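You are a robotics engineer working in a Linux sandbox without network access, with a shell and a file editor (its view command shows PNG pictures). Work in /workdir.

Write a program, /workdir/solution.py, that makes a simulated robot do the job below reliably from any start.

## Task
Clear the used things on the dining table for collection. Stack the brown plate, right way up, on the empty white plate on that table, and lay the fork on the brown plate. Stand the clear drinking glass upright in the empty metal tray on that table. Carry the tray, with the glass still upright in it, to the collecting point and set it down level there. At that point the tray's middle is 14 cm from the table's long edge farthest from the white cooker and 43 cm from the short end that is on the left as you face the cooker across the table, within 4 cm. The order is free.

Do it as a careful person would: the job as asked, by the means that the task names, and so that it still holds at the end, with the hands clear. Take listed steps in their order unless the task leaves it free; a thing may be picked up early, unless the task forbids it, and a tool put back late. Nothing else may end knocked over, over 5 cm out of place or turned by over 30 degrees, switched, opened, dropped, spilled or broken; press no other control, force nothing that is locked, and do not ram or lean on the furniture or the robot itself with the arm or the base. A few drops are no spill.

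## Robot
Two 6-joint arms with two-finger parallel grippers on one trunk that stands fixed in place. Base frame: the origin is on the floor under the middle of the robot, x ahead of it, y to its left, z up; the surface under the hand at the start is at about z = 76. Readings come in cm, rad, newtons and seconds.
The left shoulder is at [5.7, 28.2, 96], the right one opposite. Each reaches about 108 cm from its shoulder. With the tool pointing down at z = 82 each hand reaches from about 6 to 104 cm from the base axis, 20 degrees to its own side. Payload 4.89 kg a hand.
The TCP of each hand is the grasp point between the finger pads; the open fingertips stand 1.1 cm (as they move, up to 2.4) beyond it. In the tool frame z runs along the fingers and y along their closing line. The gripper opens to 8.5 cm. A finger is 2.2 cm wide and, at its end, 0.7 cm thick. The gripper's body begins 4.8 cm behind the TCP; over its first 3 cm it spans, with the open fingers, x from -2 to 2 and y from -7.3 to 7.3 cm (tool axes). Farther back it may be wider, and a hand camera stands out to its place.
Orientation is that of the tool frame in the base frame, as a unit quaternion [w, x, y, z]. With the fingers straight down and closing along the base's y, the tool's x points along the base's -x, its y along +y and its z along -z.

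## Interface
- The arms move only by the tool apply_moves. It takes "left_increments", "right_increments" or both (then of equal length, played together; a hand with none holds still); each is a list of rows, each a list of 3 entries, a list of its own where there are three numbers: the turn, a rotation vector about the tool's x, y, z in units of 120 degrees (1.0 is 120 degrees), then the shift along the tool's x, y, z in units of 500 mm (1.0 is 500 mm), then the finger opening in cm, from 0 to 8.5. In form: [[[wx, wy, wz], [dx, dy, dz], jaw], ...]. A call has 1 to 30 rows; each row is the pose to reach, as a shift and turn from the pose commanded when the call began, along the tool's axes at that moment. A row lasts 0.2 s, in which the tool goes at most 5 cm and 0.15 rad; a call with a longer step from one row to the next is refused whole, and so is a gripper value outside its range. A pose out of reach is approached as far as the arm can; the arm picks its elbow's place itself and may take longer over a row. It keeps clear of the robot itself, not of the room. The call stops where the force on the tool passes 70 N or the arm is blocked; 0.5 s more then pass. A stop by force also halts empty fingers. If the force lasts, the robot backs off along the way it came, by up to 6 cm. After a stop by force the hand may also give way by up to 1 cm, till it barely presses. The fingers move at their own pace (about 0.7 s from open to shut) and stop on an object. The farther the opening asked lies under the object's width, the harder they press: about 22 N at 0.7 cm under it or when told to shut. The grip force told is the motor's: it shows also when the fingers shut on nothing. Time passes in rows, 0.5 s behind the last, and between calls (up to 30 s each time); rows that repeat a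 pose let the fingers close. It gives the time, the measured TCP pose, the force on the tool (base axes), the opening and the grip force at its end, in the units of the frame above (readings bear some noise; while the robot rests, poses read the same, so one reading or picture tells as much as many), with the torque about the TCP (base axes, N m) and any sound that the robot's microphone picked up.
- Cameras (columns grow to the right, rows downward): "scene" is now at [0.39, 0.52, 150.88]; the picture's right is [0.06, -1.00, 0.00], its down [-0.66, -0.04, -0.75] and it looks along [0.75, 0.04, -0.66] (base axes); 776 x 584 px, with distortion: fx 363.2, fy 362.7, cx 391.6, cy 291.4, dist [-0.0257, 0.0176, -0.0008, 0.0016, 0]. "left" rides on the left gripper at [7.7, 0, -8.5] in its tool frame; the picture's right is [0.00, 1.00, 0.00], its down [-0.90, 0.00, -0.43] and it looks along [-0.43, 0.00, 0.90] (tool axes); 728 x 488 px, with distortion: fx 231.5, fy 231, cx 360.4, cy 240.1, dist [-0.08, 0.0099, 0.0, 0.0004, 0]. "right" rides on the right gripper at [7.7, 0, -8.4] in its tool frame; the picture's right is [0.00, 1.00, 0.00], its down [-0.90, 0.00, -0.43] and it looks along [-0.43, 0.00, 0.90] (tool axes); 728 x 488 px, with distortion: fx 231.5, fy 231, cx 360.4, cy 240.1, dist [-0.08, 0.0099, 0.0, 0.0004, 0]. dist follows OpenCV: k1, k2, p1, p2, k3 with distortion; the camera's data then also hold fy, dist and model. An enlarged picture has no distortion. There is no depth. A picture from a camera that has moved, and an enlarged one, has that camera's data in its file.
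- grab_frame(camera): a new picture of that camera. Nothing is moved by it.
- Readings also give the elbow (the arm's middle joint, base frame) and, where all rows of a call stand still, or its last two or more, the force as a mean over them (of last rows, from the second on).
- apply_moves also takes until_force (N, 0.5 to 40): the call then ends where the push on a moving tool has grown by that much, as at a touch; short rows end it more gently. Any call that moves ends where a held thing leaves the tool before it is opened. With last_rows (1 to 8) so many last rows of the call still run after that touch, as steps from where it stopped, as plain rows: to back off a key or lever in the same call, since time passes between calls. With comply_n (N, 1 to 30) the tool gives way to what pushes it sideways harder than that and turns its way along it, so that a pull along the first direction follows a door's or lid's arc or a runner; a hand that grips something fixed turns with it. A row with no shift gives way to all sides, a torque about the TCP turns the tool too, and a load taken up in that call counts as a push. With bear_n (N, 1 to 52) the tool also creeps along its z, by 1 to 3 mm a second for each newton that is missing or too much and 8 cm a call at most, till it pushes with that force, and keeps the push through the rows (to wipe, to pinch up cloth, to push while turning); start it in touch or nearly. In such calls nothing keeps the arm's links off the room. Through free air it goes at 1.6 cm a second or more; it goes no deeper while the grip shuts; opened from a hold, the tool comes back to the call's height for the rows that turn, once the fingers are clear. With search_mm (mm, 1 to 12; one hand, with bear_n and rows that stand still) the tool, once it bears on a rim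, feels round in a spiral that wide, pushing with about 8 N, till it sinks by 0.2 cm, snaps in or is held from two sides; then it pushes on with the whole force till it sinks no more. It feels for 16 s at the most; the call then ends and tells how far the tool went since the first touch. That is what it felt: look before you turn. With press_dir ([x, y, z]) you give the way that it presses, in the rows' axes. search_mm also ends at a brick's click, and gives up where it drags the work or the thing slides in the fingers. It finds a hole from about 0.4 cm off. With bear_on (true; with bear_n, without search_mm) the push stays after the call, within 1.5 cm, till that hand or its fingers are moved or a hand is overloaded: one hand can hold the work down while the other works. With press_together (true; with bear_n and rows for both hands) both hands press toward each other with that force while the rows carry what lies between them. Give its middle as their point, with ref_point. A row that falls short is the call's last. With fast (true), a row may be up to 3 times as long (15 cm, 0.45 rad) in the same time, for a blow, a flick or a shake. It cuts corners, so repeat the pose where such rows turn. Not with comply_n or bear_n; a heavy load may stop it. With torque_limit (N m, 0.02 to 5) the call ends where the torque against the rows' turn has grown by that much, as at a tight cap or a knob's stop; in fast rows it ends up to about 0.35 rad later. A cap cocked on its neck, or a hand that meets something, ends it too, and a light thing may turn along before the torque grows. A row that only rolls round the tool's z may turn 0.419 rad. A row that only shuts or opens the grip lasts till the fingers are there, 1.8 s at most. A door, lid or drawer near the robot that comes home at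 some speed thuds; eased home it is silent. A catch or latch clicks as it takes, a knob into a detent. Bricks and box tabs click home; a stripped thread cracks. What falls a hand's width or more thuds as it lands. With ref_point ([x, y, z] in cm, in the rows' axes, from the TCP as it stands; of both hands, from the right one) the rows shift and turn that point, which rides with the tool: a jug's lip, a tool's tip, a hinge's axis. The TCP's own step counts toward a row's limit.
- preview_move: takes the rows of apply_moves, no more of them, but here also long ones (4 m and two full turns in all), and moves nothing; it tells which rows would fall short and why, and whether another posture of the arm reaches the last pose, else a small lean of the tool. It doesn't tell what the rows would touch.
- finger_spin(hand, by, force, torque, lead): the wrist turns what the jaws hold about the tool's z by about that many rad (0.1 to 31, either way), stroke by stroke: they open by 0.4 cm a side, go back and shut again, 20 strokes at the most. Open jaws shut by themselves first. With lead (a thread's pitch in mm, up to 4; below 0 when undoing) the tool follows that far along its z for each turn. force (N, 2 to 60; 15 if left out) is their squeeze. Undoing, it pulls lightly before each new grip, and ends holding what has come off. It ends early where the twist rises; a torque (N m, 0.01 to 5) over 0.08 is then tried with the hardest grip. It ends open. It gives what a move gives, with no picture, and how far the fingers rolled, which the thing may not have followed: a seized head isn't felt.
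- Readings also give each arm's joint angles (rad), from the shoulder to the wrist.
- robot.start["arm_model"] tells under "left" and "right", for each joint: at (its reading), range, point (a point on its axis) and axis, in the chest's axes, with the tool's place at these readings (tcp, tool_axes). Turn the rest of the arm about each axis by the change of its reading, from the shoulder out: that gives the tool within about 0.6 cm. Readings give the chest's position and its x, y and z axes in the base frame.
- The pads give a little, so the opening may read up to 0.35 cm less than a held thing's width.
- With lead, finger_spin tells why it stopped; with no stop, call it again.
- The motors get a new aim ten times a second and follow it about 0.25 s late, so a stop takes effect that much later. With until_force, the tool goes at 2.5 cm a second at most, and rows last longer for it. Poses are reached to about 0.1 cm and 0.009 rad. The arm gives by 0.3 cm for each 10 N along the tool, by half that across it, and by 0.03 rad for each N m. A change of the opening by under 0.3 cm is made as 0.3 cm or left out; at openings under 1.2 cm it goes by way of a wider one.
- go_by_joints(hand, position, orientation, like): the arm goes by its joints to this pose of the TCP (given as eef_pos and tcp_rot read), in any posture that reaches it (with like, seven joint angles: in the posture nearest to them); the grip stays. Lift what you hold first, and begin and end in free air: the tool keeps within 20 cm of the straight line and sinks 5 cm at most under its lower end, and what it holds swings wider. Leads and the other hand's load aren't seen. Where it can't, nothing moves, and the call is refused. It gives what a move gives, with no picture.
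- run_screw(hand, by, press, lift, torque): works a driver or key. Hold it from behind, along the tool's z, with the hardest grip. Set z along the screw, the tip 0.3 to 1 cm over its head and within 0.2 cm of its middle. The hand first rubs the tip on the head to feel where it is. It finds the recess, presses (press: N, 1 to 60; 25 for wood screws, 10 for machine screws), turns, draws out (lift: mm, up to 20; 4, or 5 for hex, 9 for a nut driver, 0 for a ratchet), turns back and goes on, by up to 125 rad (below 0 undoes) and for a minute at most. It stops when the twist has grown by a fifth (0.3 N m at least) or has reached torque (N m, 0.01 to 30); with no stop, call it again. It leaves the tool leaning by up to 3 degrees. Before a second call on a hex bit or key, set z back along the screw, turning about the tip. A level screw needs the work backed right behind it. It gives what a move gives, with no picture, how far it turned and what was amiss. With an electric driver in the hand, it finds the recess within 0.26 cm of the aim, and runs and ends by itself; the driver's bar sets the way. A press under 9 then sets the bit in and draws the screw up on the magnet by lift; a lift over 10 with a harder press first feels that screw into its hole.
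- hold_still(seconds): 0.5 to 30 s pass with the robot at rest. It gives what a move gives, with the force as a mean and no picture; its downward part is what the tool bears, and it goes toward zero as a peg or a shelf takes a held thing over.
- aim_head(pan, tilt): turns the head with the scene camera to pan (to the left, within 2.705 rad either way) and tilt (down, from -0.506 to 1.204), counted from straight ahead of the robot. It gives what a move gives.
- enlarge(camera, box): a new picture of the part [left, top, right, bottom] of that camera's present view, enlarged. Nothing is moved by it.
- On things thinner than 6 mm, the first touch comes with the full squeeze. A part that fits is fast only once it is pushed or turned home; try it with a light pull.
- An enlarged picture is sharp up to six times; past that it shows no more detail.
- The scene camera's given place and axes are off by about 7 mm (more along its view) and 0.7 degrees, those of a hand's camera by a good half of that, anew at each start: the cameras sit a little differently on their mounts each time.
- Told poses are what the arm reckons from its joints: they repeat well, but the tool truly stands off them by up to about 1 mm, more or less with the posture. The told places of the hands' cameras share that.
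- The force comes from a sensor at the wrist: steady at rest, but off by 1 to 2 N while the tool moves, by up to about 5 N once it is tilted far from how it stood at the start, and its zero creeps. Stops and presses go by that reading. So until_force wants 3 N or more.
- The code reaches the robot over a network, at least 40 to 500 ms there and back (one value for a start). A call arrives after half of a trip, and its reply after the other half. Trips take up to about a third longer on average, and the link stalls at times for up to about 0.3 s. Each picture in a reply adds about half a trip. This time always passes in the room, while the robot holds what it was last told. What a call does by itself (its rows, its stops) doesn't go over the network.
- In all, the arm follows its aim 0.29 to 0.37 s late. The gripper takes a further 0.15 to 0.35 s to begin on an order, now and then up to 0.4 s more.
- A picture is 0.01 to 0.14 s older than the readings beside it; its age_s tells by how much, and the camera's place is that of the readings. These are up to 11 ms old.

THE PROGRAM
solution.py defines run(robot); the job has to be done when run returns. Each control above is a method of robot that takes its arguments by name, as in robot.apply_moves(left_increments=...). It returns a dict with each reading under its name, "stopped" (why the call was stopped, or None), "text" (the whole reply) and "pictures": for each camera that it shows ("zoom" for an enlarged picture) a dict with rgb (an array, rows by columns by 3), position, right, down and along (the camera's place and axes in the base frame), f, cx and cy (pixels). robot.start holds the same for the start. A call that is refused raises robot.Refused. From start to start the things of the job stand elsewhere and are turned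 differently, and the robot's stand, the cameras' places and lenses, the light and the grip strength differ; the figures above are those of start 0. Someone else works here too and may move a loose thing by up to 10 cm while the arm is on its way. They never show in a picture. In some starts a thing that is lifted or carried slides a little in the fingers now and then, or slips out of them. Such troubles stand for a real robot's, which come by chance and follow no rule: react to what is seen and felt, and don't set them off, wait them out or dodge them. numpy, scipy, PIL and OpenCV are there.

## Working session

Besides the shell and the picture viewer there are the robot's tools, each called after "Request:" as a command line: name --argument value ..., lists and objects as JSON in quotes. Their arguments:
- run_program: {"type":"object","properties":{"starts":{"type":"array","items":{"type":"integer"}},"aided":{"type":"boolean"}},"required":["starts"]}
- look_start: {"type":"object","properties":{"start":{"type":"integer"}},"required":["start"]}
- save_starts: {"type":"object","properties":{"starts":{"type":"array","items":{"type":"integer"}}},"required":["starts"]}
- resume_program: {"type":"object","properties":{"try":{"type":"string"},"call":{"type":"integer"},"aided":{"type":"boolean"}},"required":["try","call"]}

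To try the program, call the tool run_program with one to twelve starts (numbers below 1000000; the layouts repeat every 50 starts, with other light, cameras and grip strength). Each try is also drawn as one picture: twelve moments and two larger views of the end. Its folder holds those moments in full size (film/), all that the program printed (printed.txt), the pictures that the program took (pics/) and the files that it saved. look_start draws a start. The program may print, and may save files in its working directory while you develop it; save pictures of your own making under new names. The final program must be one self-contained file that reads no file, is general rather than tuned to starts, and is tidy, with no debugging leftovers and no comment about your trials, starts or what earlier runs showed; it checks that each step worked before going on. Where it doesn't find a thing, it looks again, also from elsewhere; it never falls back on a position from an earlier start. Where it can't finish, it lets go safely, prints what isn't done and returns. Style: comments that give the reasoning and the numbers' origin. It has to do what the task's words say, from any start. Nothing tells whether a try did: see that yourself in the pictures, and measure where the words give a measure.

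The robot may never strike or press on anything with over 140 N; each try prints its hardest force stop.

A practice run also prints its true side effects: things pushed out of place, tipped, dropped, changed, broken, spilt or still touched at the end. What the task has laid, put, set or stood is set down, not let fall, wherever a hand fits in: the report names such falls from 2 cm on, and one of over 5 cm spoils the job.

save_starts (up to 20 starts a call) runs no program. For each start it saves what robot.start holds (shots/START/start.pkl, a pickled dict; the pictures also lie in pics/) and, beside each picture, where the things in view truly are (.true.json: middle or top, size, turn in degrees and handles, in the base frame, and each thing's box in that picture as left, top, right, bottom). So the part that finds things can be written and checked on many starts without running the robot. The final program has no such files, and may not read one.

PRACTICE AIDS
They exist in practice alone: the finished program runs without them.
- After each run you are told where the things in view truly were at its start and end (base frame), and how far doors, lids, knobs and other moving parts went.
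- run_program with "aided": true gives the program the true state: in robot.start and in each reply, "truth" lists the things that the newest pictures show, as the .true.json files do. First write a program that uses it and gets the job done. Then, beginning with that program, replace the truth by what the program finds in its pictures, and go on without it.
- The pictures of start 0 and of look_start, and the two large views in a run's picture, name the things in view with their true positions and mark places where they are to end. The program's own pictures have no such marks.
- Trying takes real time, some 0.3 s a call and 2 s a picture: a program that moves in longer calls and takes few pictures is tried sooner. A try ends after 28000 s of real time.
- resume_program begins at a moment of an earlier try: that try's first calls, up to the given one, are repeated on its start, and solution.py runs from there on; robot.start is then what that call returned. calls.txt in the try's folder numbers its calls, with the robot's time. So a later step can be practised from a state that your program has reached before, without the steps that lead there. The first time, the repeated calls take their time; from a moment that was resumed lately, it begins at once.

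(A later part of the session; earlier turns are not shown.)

```bash
cd /workdir; cat runs/030_start0/notes.txt; echo; cat runs/030_start11/notes.txt
```

```text
[21] calibrate 13s br0.67 br0.43 br0.45 br0.45 br0.22 br0.49 wh1.49 wh1.04 wh1.06 wh1.02 wh0.03 tr1.09 tr0.04 tr0.86 tr0.81 tr0.84 gl0.91 gl0.88 gl0.64 gl0.72 gl0.96 gl0.51 gl0.18 fo1.05 fo0.91 fo0.93 fo0.94 fo0.83 fo0.78 fo0.85
[23] corner (47.8,64.9,76.0 y1) co1.20
[28] SURVEY 10s brown(58.7,18.2,76.0)e0.1 white(86.0,26.0,76.0)e0.0 tray(77.9,-23.0,76.0 y4)e0.3 glass(87.0,4.6,76.0)e0.3 fork(75.0,-4.4,76.0 y7)e0.3 napkin(65.6,-48.2,76.0 y6)e0.4 | br0.68 wh1.44 tr0.95 gl0.90 gl0.17 fo1.05 fo0.37 na0.74
[28] PLAN goal glass right lean 15 to (77.9,-23.0) turn -1 1s
[31]   close glass (86.7,4.6,76.0)e0.1 moved 0.3 gl1.11 gl0.00
[33]   take True gap 6.55 F [-0.7, 0.6, -0.7] short 0.04
[36]   close tray (77.6,-23.1,76.0 y4)e0.1 moved 0.4 tr1.11
[38]   close tray (77.5,-23.0,76.0 y4)e0.1 moved 0.4 tr1.15
[38]   carry True gap 6.47 F [0.3, 0.5, -0.9] h6.0
[40]   set_down True gap 6.47 F [0.2, 0.4, 0.0] dz 0.06
[48] SURVEY 9s brown(58.7,18.2,76.0)e0.1 white(86.0,26.0,76.0)e0.0 tray(77.9,-23.1,76.0 y4)e0.3 glass(78.1,-23.0,76.4)e0.3 fork(74.9,-4.4,76.0 y7)e0.2 napkin(65.6,-48.2,76.0 y6)e0.4 | br0.82 br0.29 wh1.73 tr1.14 gl1.23 gl1.24 fo1.28 fo0.36 na0.88
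[48] PLAN goal brown left lean 58 to (86.0,26.0) turn 29 2s
[51]   close brown (58.7,18.2,76.0)e0.1 moved 0.0 br0.81 br0.17
[53]   take True gap 0.59 F [0.3, -3.7, 1.4] short 0.26
[56]   held (71.4,21.6,80.1)e0.4 exp (71.4,21.8,80.1)e0.4 true z [79.2, 84.1] br0.46
[57]   close white (86.1,26.0,76.0)e0.1 moved 0.1 wh1.37
[59]   held (87.1,26.5,79.8)e0.8!! exp (86.0,26.0,79.8)e0.4 true z [79.0, 83.7] br0.42
[60]   close white (85.7,25.8,76.0)e0.3 moved 0.3 wh0.87
[60]   carry True gap 0.35 F [0.6, -3.3, -5.3] h3.9
[62]   set_down True gap 0.35 F [-1.3, -2.6, -0.8] dz 0.13
[70] SURVEY 9s brown(85.7,26.1,76.9)e0.1 white(86.0,26.0,76.0)e0.2 tray(77.9,-23.0,76.0 y4)e0.3 glass(78.1,-23.0,76.4)e0.3 fork(74.9,-4.5,76.0 y7)e0.2 napkin(65.6,-48.2,76.0 y6)e0.4 | br0.54 br0.63 wh0.31 tr1.14 gl1.23 gl1.23 fo1.24 fo0.25 na0.88
[70] PLAN goal fork left lean 0 to (85.7,26.1) turn -7 1s
[73]   close fork (74.8,-4.5,76.0 y8)e0.1 moved 0.2 fo1.08 fo0.32
[75]   take True gap 1.40 F [-0.1, -0.4, 0.5] short 0.02
[78]   close brown (85.0,26.2,76.9)e0.8 moved 0.7 br0.37 br0.39
[80]   close brown (84.9,25.8,76.9)e0.9!! moved 0.9 br0.54 br0.59
[80]   carry True gap 1.40 F [-0.1, -0.3, 0.3] h5.3
[82]   set_down True gap 1.40 F [0.2, -0.1, 0.3] dz 0.31
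[90] SURVEY 9s brown(85.2,25.9,76.9)e0.7 white(86.0,26.0,76.0)e0.2 tray(77.9,-23.0,76.0 y4)e0.3 glass(78.1,-23.0,76.4)e0.3 fork(86.2,25.5,78.6 y6)e0.7 napkin(65.6,-48.2,76.0 y6)e0.4 | br0.49 br0.52 wh0.32 tr1.14 gl1.23 gl1.23 fo0.53 fo1.06 na0.88
[90] PLAN goal tray left lean 8 to (62.3,22.1) turn 87 1s
[93]   close tray (77.6,-23.1,76.0 y4)e0.0 moved 0.3 tr1.21
[95]   take True gap 0.27 F [0.3, -0.5, 0.3] short 0.03
[98]   carry True gap 0.31 F [-0.3, -0.9, -3.1] h3.0
[100]   set_down True gap 0.27 F [-0.6, -0.5, -2.2] dz 0.02
[108] SURVEY 9s brown(85.5,25.9,76.9)e0.4 white(86.0,26.0,76.0)e0.2 tray(62.5,22.2,76.0 y91)e0.1 glass(62.4,22.3,76.4)e0.0 fork(86.2,25.5,78.6 y6)e0.7 napkin(65.6,-48.2,76.0 y6)e0.4 | br0.49 br0.54 wh0.53 tr1.27 gl1.37 gl1.37 fo0.54 fo1.04 na0.85

[21] calibrate 14s br0.65 br0.30 br0.31 br0.30 br0.34 br0.60 wh1.26 wh0.98 wh0.98 wh1.10 wh0.02 tr0.77 tr0.01 tr0.96 tr0.98 tr0.90 gl0.75 gl0.63 gl0.35 gl0.52 gl0.92 fo0.98 fo0.70 fo0.60 fo0.49 fo0.86 fo0.87 fo0.88
[23] corner (48.2,64.9,76.0 y0) co1.18
[28] SURVEY 9s brown(60.1,16.2,76.0)e0.2 white(86.2,26.0,76.0)e0.2 tray(66.0,-27.0,76.0 y-10)e0.3 glass(88.3,7.6,76.0)e0.1 fork(66.7,-2.8,76.0 y-153)e0.4 napkin(65.0,-47.6,76.0 y5)e0.5 | br0.69 wh1.42 tr0.94 gl0.80 gl0.26 fo0.96 fo0.35 na0.72
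[28]  plan pull tray none 0s
[28] PLAN seat tray right lean 8 to (80.4,-27.7) turn -23 3s
[31]   close tray (66.0,-27.0,76.0 y-10)e0.4 moved 0.0 tr1.04
[33]   take True gap 0.29 F [0.1, -0.4, 0.6] short 0.02
[36]   carry True gap 0.29 F [-0.5, 0.4, -1.9] h1.2
[38]   set_down True gap 0.29 F [0.6, 0.2, -2.2] dz 0.28
[46] SURVEY 9s brown(60.1,16.1,76.0)e0.2 white(86.2,26.0,76.0)e0.2 tray(80.4,-27.6,76.0 y-34)e0.3 glass(88.3,7.6,76.0)e0.1 fork(66.7,-2.8,76.0 y-153)e0.4 napkin(65.8,-47.0,76.0 y2)e0.4 | br0.83 br0.28 wh1.71 tr1.31 gl0.96 gl0.22 fo1.15 fo0.36 na0.87
[46] PLAN pull tray left lean 43 to (85.4,-20.1) turn 0 0s
[49]   close tray (80.4,-27.6,76.0 y-33)e0.3 moved 0.0 tr1.27
[51]   take True gap 0.29 F [-1.5, 1.6, 1.9] short 0.23
[62]   pulled gap 0.29 F [0.1, -1.1, -0.1] to go 0.0
[70] SURVEY 10s brown(60.1,16.2,76.0)e0.2 white(86.2,26.0,76.0)e0.2 tray(85.6,-20.4,76.0 y-34)e0.2 glass(88.3,7.6,76.0)e0.1 fork(66.7,-2.8,76.0 y-153)e0.4 napkin(67.5,-45.5,76.0 y2)e0.5 | br0.83 br0.28 wh1.71 tr1.27 gl0.96 gl0.18 fo1.15 fo0.35 na0.72
[70] PLAN goal glass right lean 30 to (85.6,-20.4) turn -0 1s
[73]   close glass (88.6,8.2,76.0)e0.7 moved 0.6 gl0.71 gl0.12
[75]   take True gap 6.53 F [-0.3, 0.7, 1.0] short 0.07
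[78]   close tray (85.5,-20.4,76.0 y-34)e0.3 moved 0.1 tr1.13
[80]   close tray (85.5,-20.3,76.0 y-33)e0.3 moved 0.1 tr1.26
[80]   carry True gap 6.43 F [-0.6, 1.3, -0.8] h6.1
[82]   set_down True gap 6.43 F [-0.6, 0.8, 1.4] dz 0.06
[90] SURVEY 9s brown(60.1,16.1,76.0)e0.2 white(86.2,26.0,76.0)e0.2 tray(85.6,-20.4,76.0 y-34)e0.2 glass(84.9,-20.6,76.4)e0.2 fork(66.7,-2.8,76.0 y-153)e0.4 napkin(67.5,-45.5,76.0 y2)e0.5 | br0.83 br0.28 wh1.71 tr1.28 gl1.23 gl1.24 fo1.16 fo0.36 na0.72
[90] PLAN goal brown left lean 58 to (86.2,26.0) turn 30 1s
[93]   close brown (60.1,16.1,76.0)e0.2 moved 0.0 br0.84 br0.15
[95]   take True gap 0.45 F [-1.5, -1.3, 0.2] short 0.16
[98]   held (68.9,18.7,79.9)e0.7 exp (71.0,20.2,79.9)e1.9!! true z [78.5, 84.6] br0.40
[99]   close white (86.6,26.1,76.0)e0.5 moved 0.3 wh1.67
[101]   held (87.2,26.4,80.0)e0.3 exp (86.2,26.1,80.0)e0.8 true z [79.8, 83.2] br0.80
[102]   close white (86.3,25.8,76.0)e0.3 moved 0.2 wh0.79
[102]   carry True gap 0.35 F [-0.4, 0.5, -6.9] h4.0
[104]   set_down True gap 0.35 F [-2.2, 2.0, -1.8] dz 0.17
[112] SURVEY 9s brown(86.2,25.9,76.9)e0.2 white(86.2,26.0,76.0)e0.1 tray(85.6,-20.4,76.0 y-34)e0.2 glass(84.9,-20.6,76.4)e0.2 fork(66.7,-2.8,76.0 y-153)e0.4 napkin(67.5,-45.5,76.0 y2)e0.5 | br0.61 br0.71 wh0.41 tr1.27 gl1.23 gl1.24 fo1.15 fo0.34 na0.72
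[112] PLAN goal fork left lean 0 to (86.2,25.9) turn 3 1s
[115]   close fork (66.8,-3.1,76.0 y-153)e0.3 moved 0.3 fo1.00 fo0.24
[117]   take True gap 1.41 F [1.0, -1.1, 0.8] short 0.05
[120]   close brown (86.1,26.1,76.9)e0.2 moved 0.2 br0.46 br0.53
[122]   close brown (85.5,25.8,76.9)e0.6 moved 0.7 br0.60 br0.63
[122]   carry True gap 1.41 F [0.2, -1.0, -0.4] h5.3
[124]   set_down True gap 1.41 F [0.3, -1.0, 0.4] dz 0.28
[132] SURVEY 10s brown(86.1,26.0,76.9)e0.2 white(86.2,26.0,76.0)e0.1 tray(85.6,-20.4,76.0 y-34)e0.2 glass(84.9,-20.6,76.4)e0.2 fork(85.2,26.3,78.6 y-146)e1.0!! napkin(67.5,-45.5,76.0 y2)e0.5 | br0.57 br0.66 wh0.42 tr1.27 gl1.24 gl1.25 fo0.48 fo0.73 na0.72
[132] PLAN goal tray left lean 8 to (62.3,21.9) turn -56 1s
[135]   close tray (85.6,-20.4,76.0 y-34)e0.3 moved 0.1 tr1.21
[137]   take True gap 0.29 F [0.2, -1.0, 1.1] short 0.06
[140]   carry True gap 0.29 F [0.7, -0.9, -3.3] h3.0
[142]   set_down True gap 0.29 F [0.2, -0.9, -2.0] dz 0.04
[150] SURVEY 10s brown(86.2,26.0,76.9)e0.2 white(86.2,26.0,76.0)e0.1 tray(62.6,22.0,76.0 y-90)e0.4 glass(62.0,22.4,76.4)e0.3 fork(85.2,26.3,78.6 y-146)e1.0!! napkin(67.5,-45.5,76.0 y2)e0.5 | br0.54 br0.65 wh0.49 tr1.13 gl1.36 gl1.36 fo0.50 fo0.73 na0.72
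[150] PLAN goal napkin right lean 0 to (65.0,-47.6) turn 3 0s
[153]   close napkin (67.4,-45.4,76.0 y3)e0.6 moved 0.2 na0.70
[155]   slid
[161] SURVEY 10s brown(86.2,26.0,76.9)e0.2 white(86.2,26.0,76.0)e0.1 tray(62.6,22.0,76.0 y-90)e0.4 glass(62.0,22.4,76.4)e0.3 fork(85.2,26.3,78.6 y-146)e1.0!! napkin(65.0,-47.6,76.0 y5)e0.6 | br0.54 br0.65 wh0.49 tr1.13 gl1.36 gl1.37 fo0.49 fo0.73 na0.77
```

View /workdir/runs/030_start11/film.png

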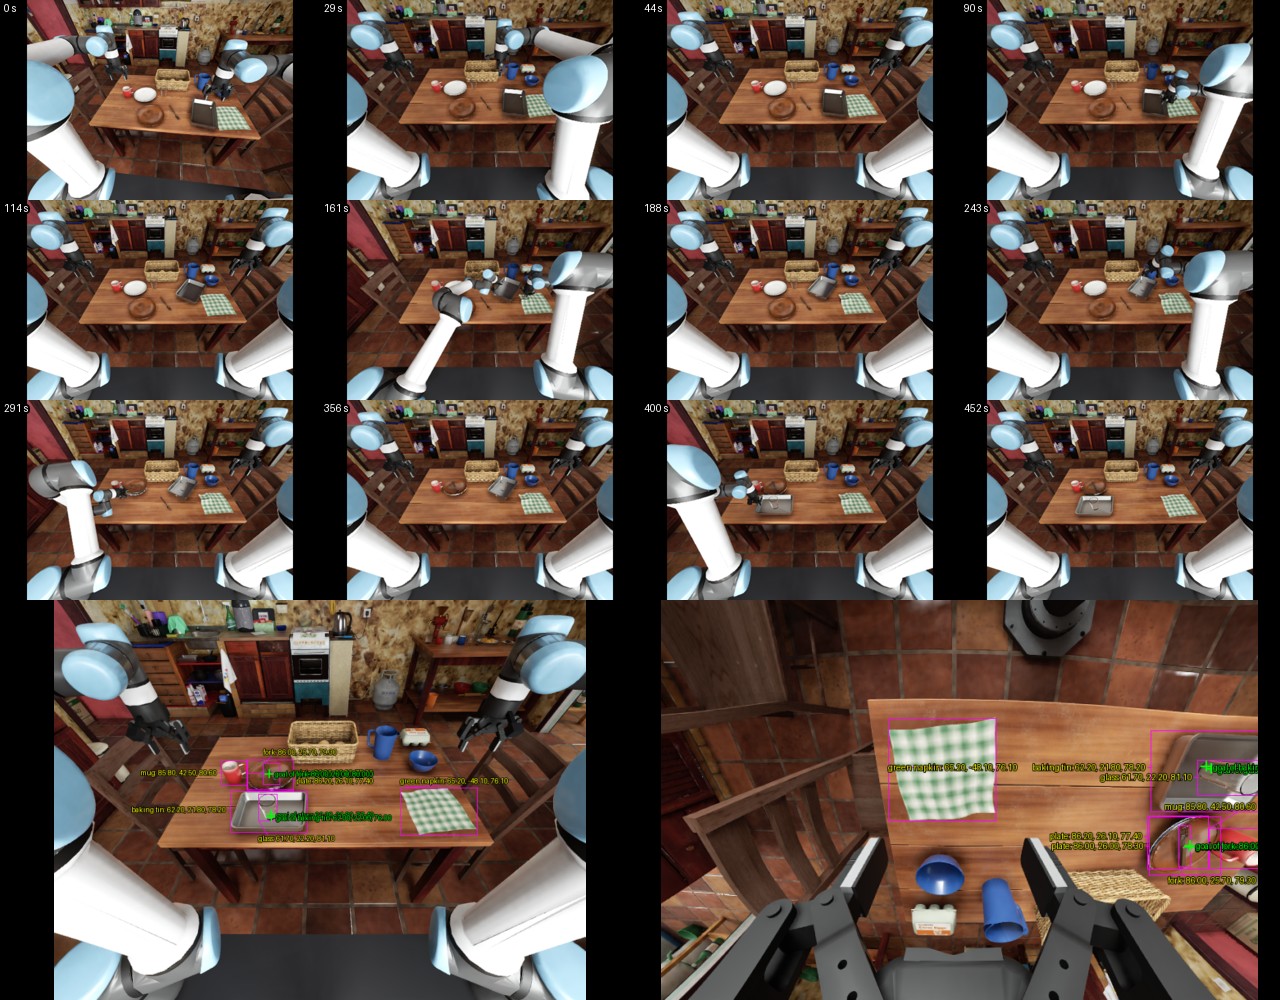

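Request:
run_program --starts '[201,202,203,204,205,206,207,208,209,210,212,213]' --aided true

```text
start 201: the program ran to its end; ended at 1363 s after 479 calls; force stops 0; side effects: napkin was pushed out of place; picture: runs/031_start201/film.png
truly, at the start (base frame, cm): plate middle [65.0, 16.0, 77.4], turned -90.0 degrees; plate middle [91.0, 26.0, 77.4], turned -90.0 degrees; fork middle [76.7, -0.2, 76.4], turned -10.0 degrees; glass middle [80.0, -10.8, 80.7], turned 42.0 degrees; baking tin middle [75.9, -35.1, 78.3], turned -176.0 degrees; dinner place top [70.0, 30.0, 76.0], turned -90.0 degrees; mug middle [90.8, 42.5, 80.6], turned -60.0 degrees
truly, at the end (base frame, cm): plate middle [90.7, 26.0, 78.3], turned -77.0 degrees; plate middle [91.0, 26.0, 77.4], turned -90.0 degrees; fork middle [90.4, 25.9, 79.3], turned -15.0 degrees; glass middle [65.8, 5.8, 81.2], turned 89.0 degrees; baking tin middle [66.5, 4.7, 78.3], turned -61.0 degrees; dinner place top [70.0, 30.0, 76.0], turned -90.0 degrees
Not done: the tray is not at the collecting point
Not done: the napkin is not back in its place

start 202: the program ran to its end; ended at 471 s after 179 calls; force stops 0; side effects: none; picture: runs/031_start202/film.png
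truly, at the start (base frame, cm): plate middle [63.1, 16.0, 77.4], turned 170.0 degrees; plate middle [91.0, 26.0, 77.4], turned -90.0 degrees; fork middle [77.1, -0.5, 76.4], turned -170.0 degrees; glass middle [84.4, -9.6, 80.7], turned -68.0 degrees; baking tin middle [69.4, -28.6, 78.3], turned -10.0 degrees; dinner place top [70.0, 30.0, 76.0], turned -90.0 degrees; green napkin middle [70.2, -48.1, 76.1], its own corners [[56.3, -37.5, 76.1], [59.2, -61.2, 76.1], [83.2, -58.5, 76.1], [80.3, -34.8, 76.6]], 100% lying open
truly, at the end (base frame, cm): plate middle [90.7, 26.0, 78.3], turned -178.0 degrees; plate middle [91.0, 26.0, 77.4], turned -90.0 degrees; fork middle [90.8, 26.0, 79.2], turned -180.0 degrees; glass middle [66.3, 21.8, 81.1], turned -50.0 degrees; baking tin middle [66.8, 22.1, 78.2], turned 90.0 degrees; dinner place top [70.0, 30.0, 76.0], turned -90.0 degrees; green napkin middle [69.9, -48.7, 76.2], its own corners [[56.4, -38.1, 76.1], [59.9, -61.8, 76.1], [83.3, -56.3, 76.1], [78.6, -36.4, 76.3]], 99% lying open
Done.

start 203: the program ran to its end; ended at 253 s after 108 calls; force stops 0; side effects: none; picture: runs/031_start203/film.png
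truly, at the start (base frame, cm): plate middle [60.0, 11.0, 77.4], turned -90.0 degrees; plate middle [86.0, 21.0, 77.4], turned -90.0 degrees; fork middle [64.0, -6.1, 76.4], turned -90.0 degrees; glass middle [80.8, -10.5, 80.7], turned 90.0 degrees; baking tin middle [72.9, -29.0, 78.2], turned -166.0 degrees; dinner place top [65.0, 25.0, 76.0], turned -90.0 degrees; green napkin middle [65.2, -53.1, 76.1], its own corners [[51.3, -42.4, 76.1], [54.2, -66.2, 76.1], [78.2, -63.5, 76.1], [75.3, -39.8, 76.6]], 100% lying open; mug middle [85.8, 37.5, 80.6], turned -60.0 degrees
truly, at the end (base frame, cm): plate middle [85.7, 20.8, 78.3], turned -59.0 degrees; plate middle [86.0, 21.0, 77.4], turned -90.0 degrees; fork middle [85.6, 20.4, 79.2], turned -60.0 degrees; glass middle [62.4, 16.7, 81.1], turned 166.0 degrees; baking tin middle [62.3, 16.3, 78.2], turned -91.0 degrees; dinner place top [65.0, 25.0, 76.0], turned -90.0 degrees; green napkin middle [65.2, -53.1, 76.1], its own corners [[51.3, -42.4, 76.1], [54.2, -66.2, 76.1], [78.2, -63.5, 76.1], [75.3, -39.8, 76.6]], 100% lying open; mug middle [85.8, 37.5, 80.6], turned -60.0 degrees
Done.

start 204: the program ran to its end; ended at 430 s after 172 calls; force stops 0; side effects: none; picture: runs/031_start204/film.png
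truly, at the start (base frame, cm): plate middle [65.0, 21.0, 77.4], turned -90.0 degrees; plate middle [91.0, 31.0, 77.4], turned -90.0 degrees; fork middle [69.1, 2.5, 76.4], turned 159.0 degrees; glass middle [93.8, 9.3, 80.7], turned -99.0 degrees; baking tin middle [78.6, -24.9, 78.3], turned 171.0 degrees; dinner place top [70.0, 35.0, 76.0], turned -90.0 degrees; green napkin middle [70.2, -43.1, 76.1], its own corners [[56.3, -32.5, 76.1], [59.2, -56.2, 76.1], [83.2, -53.5, 76.1], [80.3, -29.8, 76.6]], 100% lying open
truly, at the end (base frame, cm): plate middle [90.6, 31.0, 78.3], turned -80.0 degrees; plate middle [91.0, 31.0, 77.4], turned -90.0 degrees; fork middle [89.7, 31.0, 79.3], turned 150.0 degrees; glass middle [67.1, 26.9, 81.1], turned -170.0 degrees; baking tin middle [67.2, 26.9, 78.2], turned 90.0 degrees; dinner place top [70.0, 35.0, 76.0], turned -90.0 degrees; green napkin middle [70.2, -43.1, 76.1], its own corners [[56.6, -32.4, 76.1], [59.4, -56.1, 76.1], [83.3, -53.0, 76.1], [80.0, -30.5, 76.6]], 100% lying open
Done.

start 205: the program ran to its end; ended at 647 s after 255 calls; force stops 0; side effects: water glass tipped; bread basket was pushed out of place; napkin was pushed out of place; water glass was dropped, not set down; picture: runs/031_start205/film.png
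truly, at the start (base frame, cm): plate middle [60.0, 11.0, 77.4], turned -90.0 degrees; plate middle [86.0, 21.0, 77.4], turned -90.0 degrees; fork middle [64.5, -12.6, 76.4], turned 94.0 degrees; glass middle [75.1, -9.8, 80.7], turned -143.0 degrees; baking tin middle [63.0, -34.1, 78.3], turned -175.0 degrees; dinner place top [65.0, 25.0, 76.0], turned -90.0 degrees; mug middle [85.8, 37.5, 80.6], turned -60.0 degrees
truly, at the end (base frame, cm): plate middle [86.1, 21.0, 78.3], turned -60.0 degrees; plate middle [86.0, 21.0, 77.4], turned -90.0 degrees; fork middle [84.8, 21.0, 79.3], turned 105.0 degrees; glass middle [97.4, -18.5, 79.4], turned -91.0 degrees; baking tin middle [96.3, -18.3, 78.2], turned -87.0 degrees; dinner place top [65.0, 25.0, 76.0], turned -90.0 degrees; green napkin middle [69.7, -45.7, 76.1], its own corners [[56.0, -35.1, 76.1], [59.3, -58.8, 76.1], [83.1, -55.0, 76.1], [79.3, -33.9, 76.1]], 100% lying open; mug middle [85.8, 37.5, 80.6], turned -60.0 degrees
truly, parts that move: egg box lid turns from 0 (shut) to 150 (open) degrees: -0 at the start, -0 to -0 on the way, -0 at the end
Not done: the glass does not stand upright in the tray
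Not done: the tray is not at the collecting point
Not done: the napkin is not back in its place

start 206: the program ran to its end; ended at 234 s after 112 calls; force stops 0; side effects: none; picture: runs/031_start206/film.png
truly, at the start (base frame, cm): plate middle [65.0, 16.0, 77.4], turned -90.0 degrees; plate middle [91.0, 26.0, 77.4], turned -90.0 degrees; fork middle [69.0, -1.1, 76.4], turned -90.0 degrees; glass middle [85.8, -3.9, 80.7], turned 108.0 degrees; baking tin middle [69.0, -27.5, 78.3], turned -156.0 degrees; dinner place top [70.0, 30.0, 76.0], turned -90.0 degrees; green napkin middle [70.2, -48.1, 76.1], its own corners [[56.3, -37.5, 76.0], [59.2, -61.2, 76.1], [83.2, -58.5, 76.1], [80.3, -34.8, 76.6]], 100% lying open; bowl middle [99.0, -50.0, 79.1], turned -90.0 degrees
truly, at the end (base frame, cm): plate middle [90.8, 26.2, 78.3], turned -89.0 degrees; plate middle [91.0, 26.0, 77.4], turned -90.0 degrees; fork middle [90.0, 25.7, 79.3], turned -30.0 degrees; glass middle [66.7, 21.7, 81.1], turned 175.0 degrees; baking tin middle [66.6, 21.8, 78.2], turned -91.0 degrees; dinner place top [70.0, 30.0, 76.0], turned -90.0 degrees; green napkin middle [70.2, -48.1, 76.1], its own corners [[56.3, -37.4, 76.1], [59.2, -61.2, 76.1], [83.2, -58.5, 76.1], [80.3, -34.8, 76.6]], 100% lying open
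Done.

start 207: the program ran to its end; ended at 313 s after 117 calls; force stops 0; side effects: none; picture: runs/031_start207/film.png
truly, at the start (base frame, cm): plate middle [57.1, 15.7, 77.4], turned -176.0 degrees; plate middle [86.0, 21.0, 77.4], turned -90.0 degrees; fork middle [66.2, -7.6, 76.4], turned 34.0 degrees; glass middle [88.2, -3.9, 80.7], turned -31.0 degrees; baking tin middle [58.9, -31.5, 78.3], turned 87.0 degrees; dinner place top [65.0, 25.0, 76.0], turned -90.0 degrees; mug middle [85.8, 37.5, 80.6], turned -60.0 degrees; green napkin middle [65.2, -53.1, 76.1], its own corners [[51.3, -42.5, 76.0], [54.2, -66.2, 76.1], [78.2, -63.5, 76.1], [75.3, -39.8, 76.6]], 100% lying open
truly, at the end (base frame, cm): plate middle [85.7, 21.0, 78.3], turned -145.0 degrees; plate middle [86.0, 21.0, 77.4], turned -90.0 degrees; fork middle [85.9, 20.7, 79.3], turned 15.0 degrees; glass middle [62.7, 16.5, 81.1], turned -28.0 degrees; baking tin middle [62.4, 16.5, 78.2], turned 90.0 degrees; dinner place top [65.0, 25.0, 76.0], turned -90.0 degrees; green napkin middle [65.2, -53.1, 76.1], its own corners [[51.3, -42.4, 76.1], [54.2, -66.2, 76.1], [78.2, -63.5, 76.1], [75.3, -39.8, 76.6]], 100% lying open; mug middle [85.8, 37.5, 80.6], turned -60.0 degrees
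Done.

start 208: the program ran to its end; ended at 543 s after 212 calls; force stops 0; side effects: none; picture: runs/031_start208/film.png
truly, at the start (base frame, cm): plate middle [60.0, 16.0, 77.4], turned -90.0 degrees; plate middle [86.0, 26.0, 77.4], turned -90.0 degrees; fork middle [74.8, -6.2, 76.4], turned -88.0 degrees; glass middle [87.7, -13.8, 80.7], turned 115.0 degrees; baking tin middle [72.1, -29.7, 78.3], turned 2.0 degrees; dinner place top [65.0, 30.0, 76.0], turned -90.0 degrees; green napkin middle [65.2, -48.1, 76.1], its own corners [[51.3, -37.4, 76.1], [54.2, -61.2, 76.1], [78.2, -58.5, 76.1], [75.3, -34.8, 76.6]], 100% lying open
truly, at the end (base frame, cm): plate middle [85.7, 25.7, 78.3], turned -61.0 degrees; plate middle [86.0, 26.0, 77.4], turned -90.0 degrees; fork middle [85.7, 25.4, 79.3], turned -45.0 degrees; glass middle [62.5, 21.5, 81.1], turned 133.0 degrees; baking tin middle [62.6, 21.5, 78.2], turned 91.0 degrees; dinner place top [65.0, 30.0, 76.0], turned -90.0 degrees; green napkin middle [65.2, -48.0, 76.1], its own corners [[51.5, -37.4, 76.1], [54.5, -61.1, 76.1], [78.5, -57.8, 76.1], [74.7, -35.6, 77.1]], 100% lying open; mug middle [85.8, 42.5, 80.6], turned -60.0 degrees
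truly, parts that move: egg box lid turns from 0 (shut) to 150 (open) degrees: -0 at the start, -0 to -0 on the way, -0 at the end
Done.

start 209: the program ran to its end; ended at 308 s after 134 calls; force stops 0; side effects: none; picture: runs/031_start209/film.png
truly, at the start (base frame, cm): plate middle [59.2, 13.8, 77.4], turned -109.0 degrees; plate middle [86.0, 26.0, 77.4], turned -90.0 degrees; fork middle [79.5, -3.9, 76.4], turned 6.0 degrees; glass middle [76.8, -11.4, 80.7], turned 168.0 degrees; baking tin middle [58.0, -24.5, 78.3], turned 81.0 degrees; dinner place top [65.0, 30.0, 76.0], turned -90.0 degrees; mug middle [85.8, 42.5, 80.6], turned -60.0 degrees; green napkin middle [65.2, -48.1, 76.1], its own corners [[51.3, -37.5, 76.1], [54.2, -61.2, 76.1], [78.2, -58.5, 76.1], [75.3, -34.8, 76.6]], 100% lying open
truly, at the end (base frame, cm): plate middle [85.8, 26.3, 78.3], turned -78.0 degrees; plate middle [86.0, 26.0, 77.4], turned -90.0 degrees; fork middle [84.9, 25.8, 79.3], turned 0.0 degrees; glass middle [61.9, 21.7, 81.1], turned 176.0 degrees; baking tin middle [62.1, 21.8, 78.2], turned 90.0 degrees; dinner place top [65.0, 30.0, 76.0], turned -90.0 degrees; green napkin middle [65.2, -48.1, 76.1], its own corners [[51.3, -37.4, 76.1], [54.2, -61.2, 76.1], [78.2, -58.5, 76.1], [75.3, -34.8, 76.6]], 100% lying open; mug middle [85.8, 42.5, 80.6], turned -60.0 degrees
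Done.

start 210: the program ran to its end; ended at 244 s after 108 calls; force stops 0; side effects: none; picture: runs/031_start210/film.png
truly, at the start (base frame, cm): plate middle [53.8, 18.8, 77.4], turned 84.0 degrees; plate middle [81.0, 21.0, 77.4], turned -90.0 degrees; fork middle [56.9, -9.0, 76.4], turned -20.0 degrees; glass middle [76.4, -9.8, 80.7], turned -152.0 degrees; baking tin middle [56.5, -33.1, 78.3], turned -110.0 degrees; dinner place top [60.0, 25.0, 76.0], turned -90.0 degrees; green napkin middle [60.2, -53.1, 76.1], its own corners [[46.3, -42.4, 76.1], [49.2, -66.2, 76.1], [73.2, -63.5, 76.1], [70.3, -39.8, 76.6]], 100% lying open; bowl middle [89.0, -55.0, 79.1], turned -90.0 degrees; mug middle [80.8, 37.5, 80.6], turned -60.0 degrees; milk jug middle [101.1, -35.1, 83.5], turned -120.0 degrees
truly, at the end (base frame, cm): plate middle [80.8, 21.1, 78.3], turned 113.0 degrees; plate middle [81.0, 21.0, 77.4], turned -90.0 degrees; fork middle [80.7, 21.0, 79.3], turned -15.0 degrees; glass middle [57.3, 17.0, 81.1], turned -132.0 degrees; baking tin middle [57.3, 17.0, 78.2], turned -90.0 degrees; dinner place top [60.0, 25.0, 76.0], turned -90.0 degrees; green napkin middle [60.2, -53.1, 76.1], its own corners [[46.3, -42.4, 76.1], [49.2, -66.2, 76.1], [73.2, -63.5, 76.1], [70.3, -39.8, 76.6]], 100% lying open; mug middle [80.8, 37.5, 80.6], turned -60.0 degrees
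Done.

start 212: the program ran to its end; ended at 554 s after 212 calls; force stops 0; side effects: none; picture: runs/031_start212/film.png
truly, at the start (base frame, cm): plate middle [65.0, 21.0, 77.4], turned -90.0 degrees; plate middle [91.0, 31.0, 77.4], turned -90.0 degrees; fork middle [81.2, -2.5, 76.4], turned -104.0 degrees; glass middle [92.8, -7.4, 80.7], turned -65.0 degrees; baking tin middle [64.3, -14.5, 78.2], turned -80.0 degrees; dinner place top [70.0, 35.0, 76.0], turned -90.0 degrees; mug middle [90.8, 47.5, 80.6], turned -60.0 degrees; green napkin middle [70.2, -43.1, 76.1], its own corners [[56.3, -32.5, 76.1], [59.2, -56.2, 76.1], [83.2, -53.5, 76.1], [80.3, -29.8, 76.6]], 100% lying open
truly, at the end (base frame, cm): plate middle [90.6, 30.9, 78.3], turned -83.0 degrees; plate middle [91.0, 31.0, 77.4], turned -90.0 degrees; fork middle [74.4, 1.7, 76.4], turned -150.0 degrees; glass middle [67.6, 26.8, 81.1], turned 104.0 degrees; baking tin middle [66.9, 26.9, 78.2], turned 89.0 degrees; dinner place top [70.0, 35.0, 76.0], turned -90.0 degrees; green napkin middle [70.2, -43.1, 76.1], its own corners [[56.3, -32.5, 76.1], [59.2, -56.2, 76.1], [83.2, -53.5, 76.1], [80.3, -29.8, 76.6]], 100% lying open
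Not done: the fork does not lie on the brown plate

start 213: the program ran to its end; ended at 551 s after 189 calls; force stops 0; side effects: none; picture: runs/031_start213/film.png
truly, at the start (base frame, cm): plate middle [64.8, 4.9, 77.4], turned -168.0 degrees; plate middle [91.0, 21.0, 77.4], turned -90.0 degrees; fork middle [81.6, -11.2, 76.4], turned 6.0 degrees; glass middle [92.5, 1.8, 80.7], turned -78.0 degrees; baking tin middle [82.4, -32.4, 78.3], turned -89.0 degrees; dinner place top [70.0, 25.0, 76.0], turned -90.0 degrees; green napkin middle [70.2, -53.1, 76.1], its own corners [[56.3, -42.5, 76.1], [59.2, -66.2, 76.1], [83.2, -63.5, 76.1], [80.3, -39.8, 76.6]], 100% lying open; bowl middle [99.0, -55.0, 79.1], turned -90.0 degrees
truly, at the end (base frame, cm): plate middle [90.8, 21.2, 78.3], turned -154.0 degrees; plate middle [91.0, 21.0, 77.4], turned -90.0 degrees; fork middle [89.6, 20.8, 79.3], turned 15.0 degrees; glass middle [67.2, 16.7, 81.1], turned 30.0 degrees; baking tin middle [67.0, 16.9, 78.2], turned 90.0 degrees; dinner place top [70.0, 25.0, 76.0], turned -90.0 degrees; green napkin middle [70.2, -53.1, 76.1], its own corners [[56.4, -42.5, 76.1], [59.6, -66.2, 76.1], [83.5, -62.7, 76.1], [80.0, -40.5, 76.6]], 100% lying open
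truly, parts that move: egg box lid turns from 0 (shut) to 150 (open) degrees: -0 at the start, -0 to -0 on the way, -0 at the end
Done.
```

```bash
cd /workdir; cat > tools/n.sh <<'EOF'
#!/bin/bash
# compact notes
sed -e 's/ | .*//' -e 's/,76\.0//g' -e 's/ F \[/ F[/' /workdir/runs/$1/notes.txt | grep -v calibrate
EOF
chmod +x tools/n.sh; tools/n.sh 031_start201 | sed -e 's/brown([^ ]* white([^ ]* //' | cut -c1-170 | head -75
```

```text
[23] corner (53.3,64.9 y-1) co1.28
[28] SURVEY 9s tray(75.7,-34.7 y5)e0.4 glass(79.8,-10.6)e0.3 fork(76.4,-0.1 y-10)e0.3 napkin(70.0,-47.6 y6)e0.5
[28]  plan pull tray none 0s
[28]  plan seat tray none 1s
[28] PLAN goal brown left lean 58 to (90.6,25.8) turn 16 2s
[31]   close brown (64.9,16.0)e0.1 moved 0.0 br0.91 br0.14
[33]   take True gap 0.60 F[-0.2, -1.9, 4.0] short 0.18
[36]   held (75.0,19.9,79.8)e1.1!! exp (75.6,20.1,79.8)e0.4 true z [78.8, 83.9] br0.43
[37]   close white (90.6,25.8)e0.5 moved 0.0 wh1.46
[39]   held (91.6,26.6,80.1)e0.2 exp (90.6,25.8,80.1)e1.1!! true z [79.6, 83.7] br0.49
[40]   close white (90.5,25.7)e0.6 moved 0.1 wh0.92
[40]   carry True gap 0.40 F[0.7, -0.1, -4.3] h4.0
[42]   set_down True gap 0.40 F[-0.2, 0.8, -0.7] dz 0.21
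[50] SURVEY 10s tray(75.7,-34.8 y5)e0.4 glass(79.8,-10.6)e0.2 fork(76.4,-0.1 y-11)e0.3 napkin(70.0,-47.6 y6)e0.5
[50]  plan pull tray none 0s
[50]  plan seat tray none 1s
[50] PLAN goal fork left lean 0 to (90.3,25.9) turn -4 1s
[53]   close fork (76.6,-0.0 y-12)e0.2 moved 0.4 fo1.13 fo0.49
[55]   take True gap 1.40 F[-0.6, -0.3, -0.5] short 0.07
[58]   close brown (89.9,26.1,76.9)e0.8!! moved 0.5 br0.45 br0.43
[60]   close brown (89.7,25.5,76.9)e1.2!! moved 0.8 br0.57 br0.59
[60]   carry True gap 1.40 F[-0.7, 0.0, -0.7] h5.4
[62]   set_down True gap 1.40 F[0.4, -0.5, -0.2] dz 0.24
[70] SURVEY 11s tray(75.7,-34.8 y5)e0.4 glass(79.8,-10.6)e0.2 fork(90.4,25.8,78.6 y-18)e0.1 napkin(70.0,-47.6 y6)e0.6
[70]  plan pull tray none 0s
[70]  plan seat tray none 1s
[70] PLAN stopover glass left lean 15 to (66.6,12.7) turn 0 12s
[73]   close glass (80.1,-10.8)e0.1 moved 0.3 gl1.17 gl0.23
[75]   take True gap 6.76 F[-0.6, -0.2, 1.4] short 0.09
[78]   carry True gap 6.67 F[0.2, -0.1, -1.9] h2.0
[80]   set_down True gap 6.67 F[-0.1, -0.5, -0.6] dz 0.07
[88] SURVEY 10s tray(75.7,-34.8 y5)e0.4 glass(66.5,12.8)e0.1 fork(90.4,25.8,78.6 y-18)e0.1 napkin(70.0,-47.6 y6)e0.5
[88]  plan pull tray none 0s
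[88] PLAN seat tray right lean 8 to (82.7,-21.7) turn 67 3s
[91]   close tray (75.7,-34.8 y5)e0.4 moved 0.0 tr1.30
[93]   take True gap 0.29 F[-0.1, -0.2, 0.0] short 0.03
[96]   carry True gap 0.32 F[0.1, -0.2, 2.3] h1.2
[98]   set_down True gap 0.29 F[1.0, -0.5, 0.3] dz 1.23
[106] SURVEY 10s tray(82.7,-21.2 y72)e0.4 glass(66.5,12.8)e0.1 fork(90.4,25.8,78.6 y-18)e0.1 napkin(72.1,-46.0 y4)e0.4
[106]  plan pull tray none 0s
[106] PLAN seat tray right lean 8 to (80.3,-23.3) turn -92 2s
[109]   close tray (82.6,-21.2 y73)e0.5 moved 0.2 tr1.12
[111]   take True gap 0.29 F[1.1, 0.1, 0.2] short 0.07
[114]   carry True gap 0.29 F[-0.2, 1.2, -2.5] h1.2
[116]   set_down True gap 0.29 F[0.6, -1.4, -1.5] dz 0.55
[124] SURVEY 10s tray(79.8,-23.1 y-20)e0.5 glass(66.5,12.8)e0.1 fork(90.3,25.8,78.6 y-18)e0.1 napkin(70.5,-44.9 y18)e0.3
[124] PLAN pull tray left lean 17 to (83.1,-14.0) turn 0 0s
[127]   close tray (79.9,-23.1 y-19)e0.4 moved 0.1 tr1.25
[129]   take True gap 0.29 F[0.4, -0.6, 0.4] short 0.04
[140]   pulled gap 0.29 F[-0.3, 0.0, -2.0] to go 8.7
[148] SURVEY 11s tray(80.4,-22.1 y-20)e0.4 glass(66.5,12.8)e0.1 fork(90.4,25.8,78.6 y-18)e0.1 napkin(72.1,-41.7 y16)e1.1!!
[148]  plan pull tray none 0s
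[148] PLAN seat tray right lean 8 to (82.2,-14.3) turn 102 3s
[151]   close tray (80.4,-22.1 y-20)e0.4 moved 0.2 tr0.94
[153]   take True gap 0.29 F[-1.3, 0.2, 1.5] short 0.03
[156]   carry True gap 0.29 F[1.0, 0.6, -2.4] h1.2
[158]   set_down True gap 0.29 F[-0.3, -0.1, -0.3] dz 0.11
[166] SURVEY 11s tray(82.3,-13.6 y82)e0.2 glass(66.5,12.8)e0.1 fork(90.3,25.8,78.6 y-18)e0.1 napkin(77.9,-38.3 y-0)e0.5
[166]  plan pull tray none 0s
[166]  plan seat tray none 1s
[166] PLAN stopover glass left lean 15 to (74.6,12.6) turn -0 4s
[169]   close glass (66.5,12.7)e0.0 moved 0.1 gl1.14 gl0.03
[171]   take True gap 6.67 F[-0.2, -0.6, -0.9] short 0.07
[174]   carry True gap 6.65 F[-0.6, 0.1, -2.4] h2.0
[176]   set_down True gap 6.65 F[0.2, -0.5, -0.3] dz 1.75
[184] SURVEY 10s tray(82.3,-13.6 y82)e0.2 glass(74.6,12.7)e0.1 fork(90.4,25.8,78.6 y-18)e0.1 napkin(77.9,-38.3 y-0)e0.6
[184]  plan pull tray none 0s
[184]  plan seat tray none 1s
[184] PLAN stopover glass left lean 15 to (66.6,12.7) turn -0 4s
[187]   close glass (74.7,12.7)e0.0 moved 0.2 gl1.15 gl0.16
[189]   take True gap 6.65 F[-0.1, 0.1, -0.8] short 0.09
[192]   carry True gap 6.65 F[-0.1, -0.6, -2.3] h2.0
[194]   set_down True gap 6.65 F[-0.3, -0.4, -1.4] dz 0.04
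[202] SURVEY 7s tray(82.3,-13.6 y82)e0.2 glass(66.6,12.8)e0.1 fork(90.3,25.8,78.6 y-18)e0.1 napkin(77.8,-38.4 y-1)e0.5
[202]  plan pull tray none 0s
```

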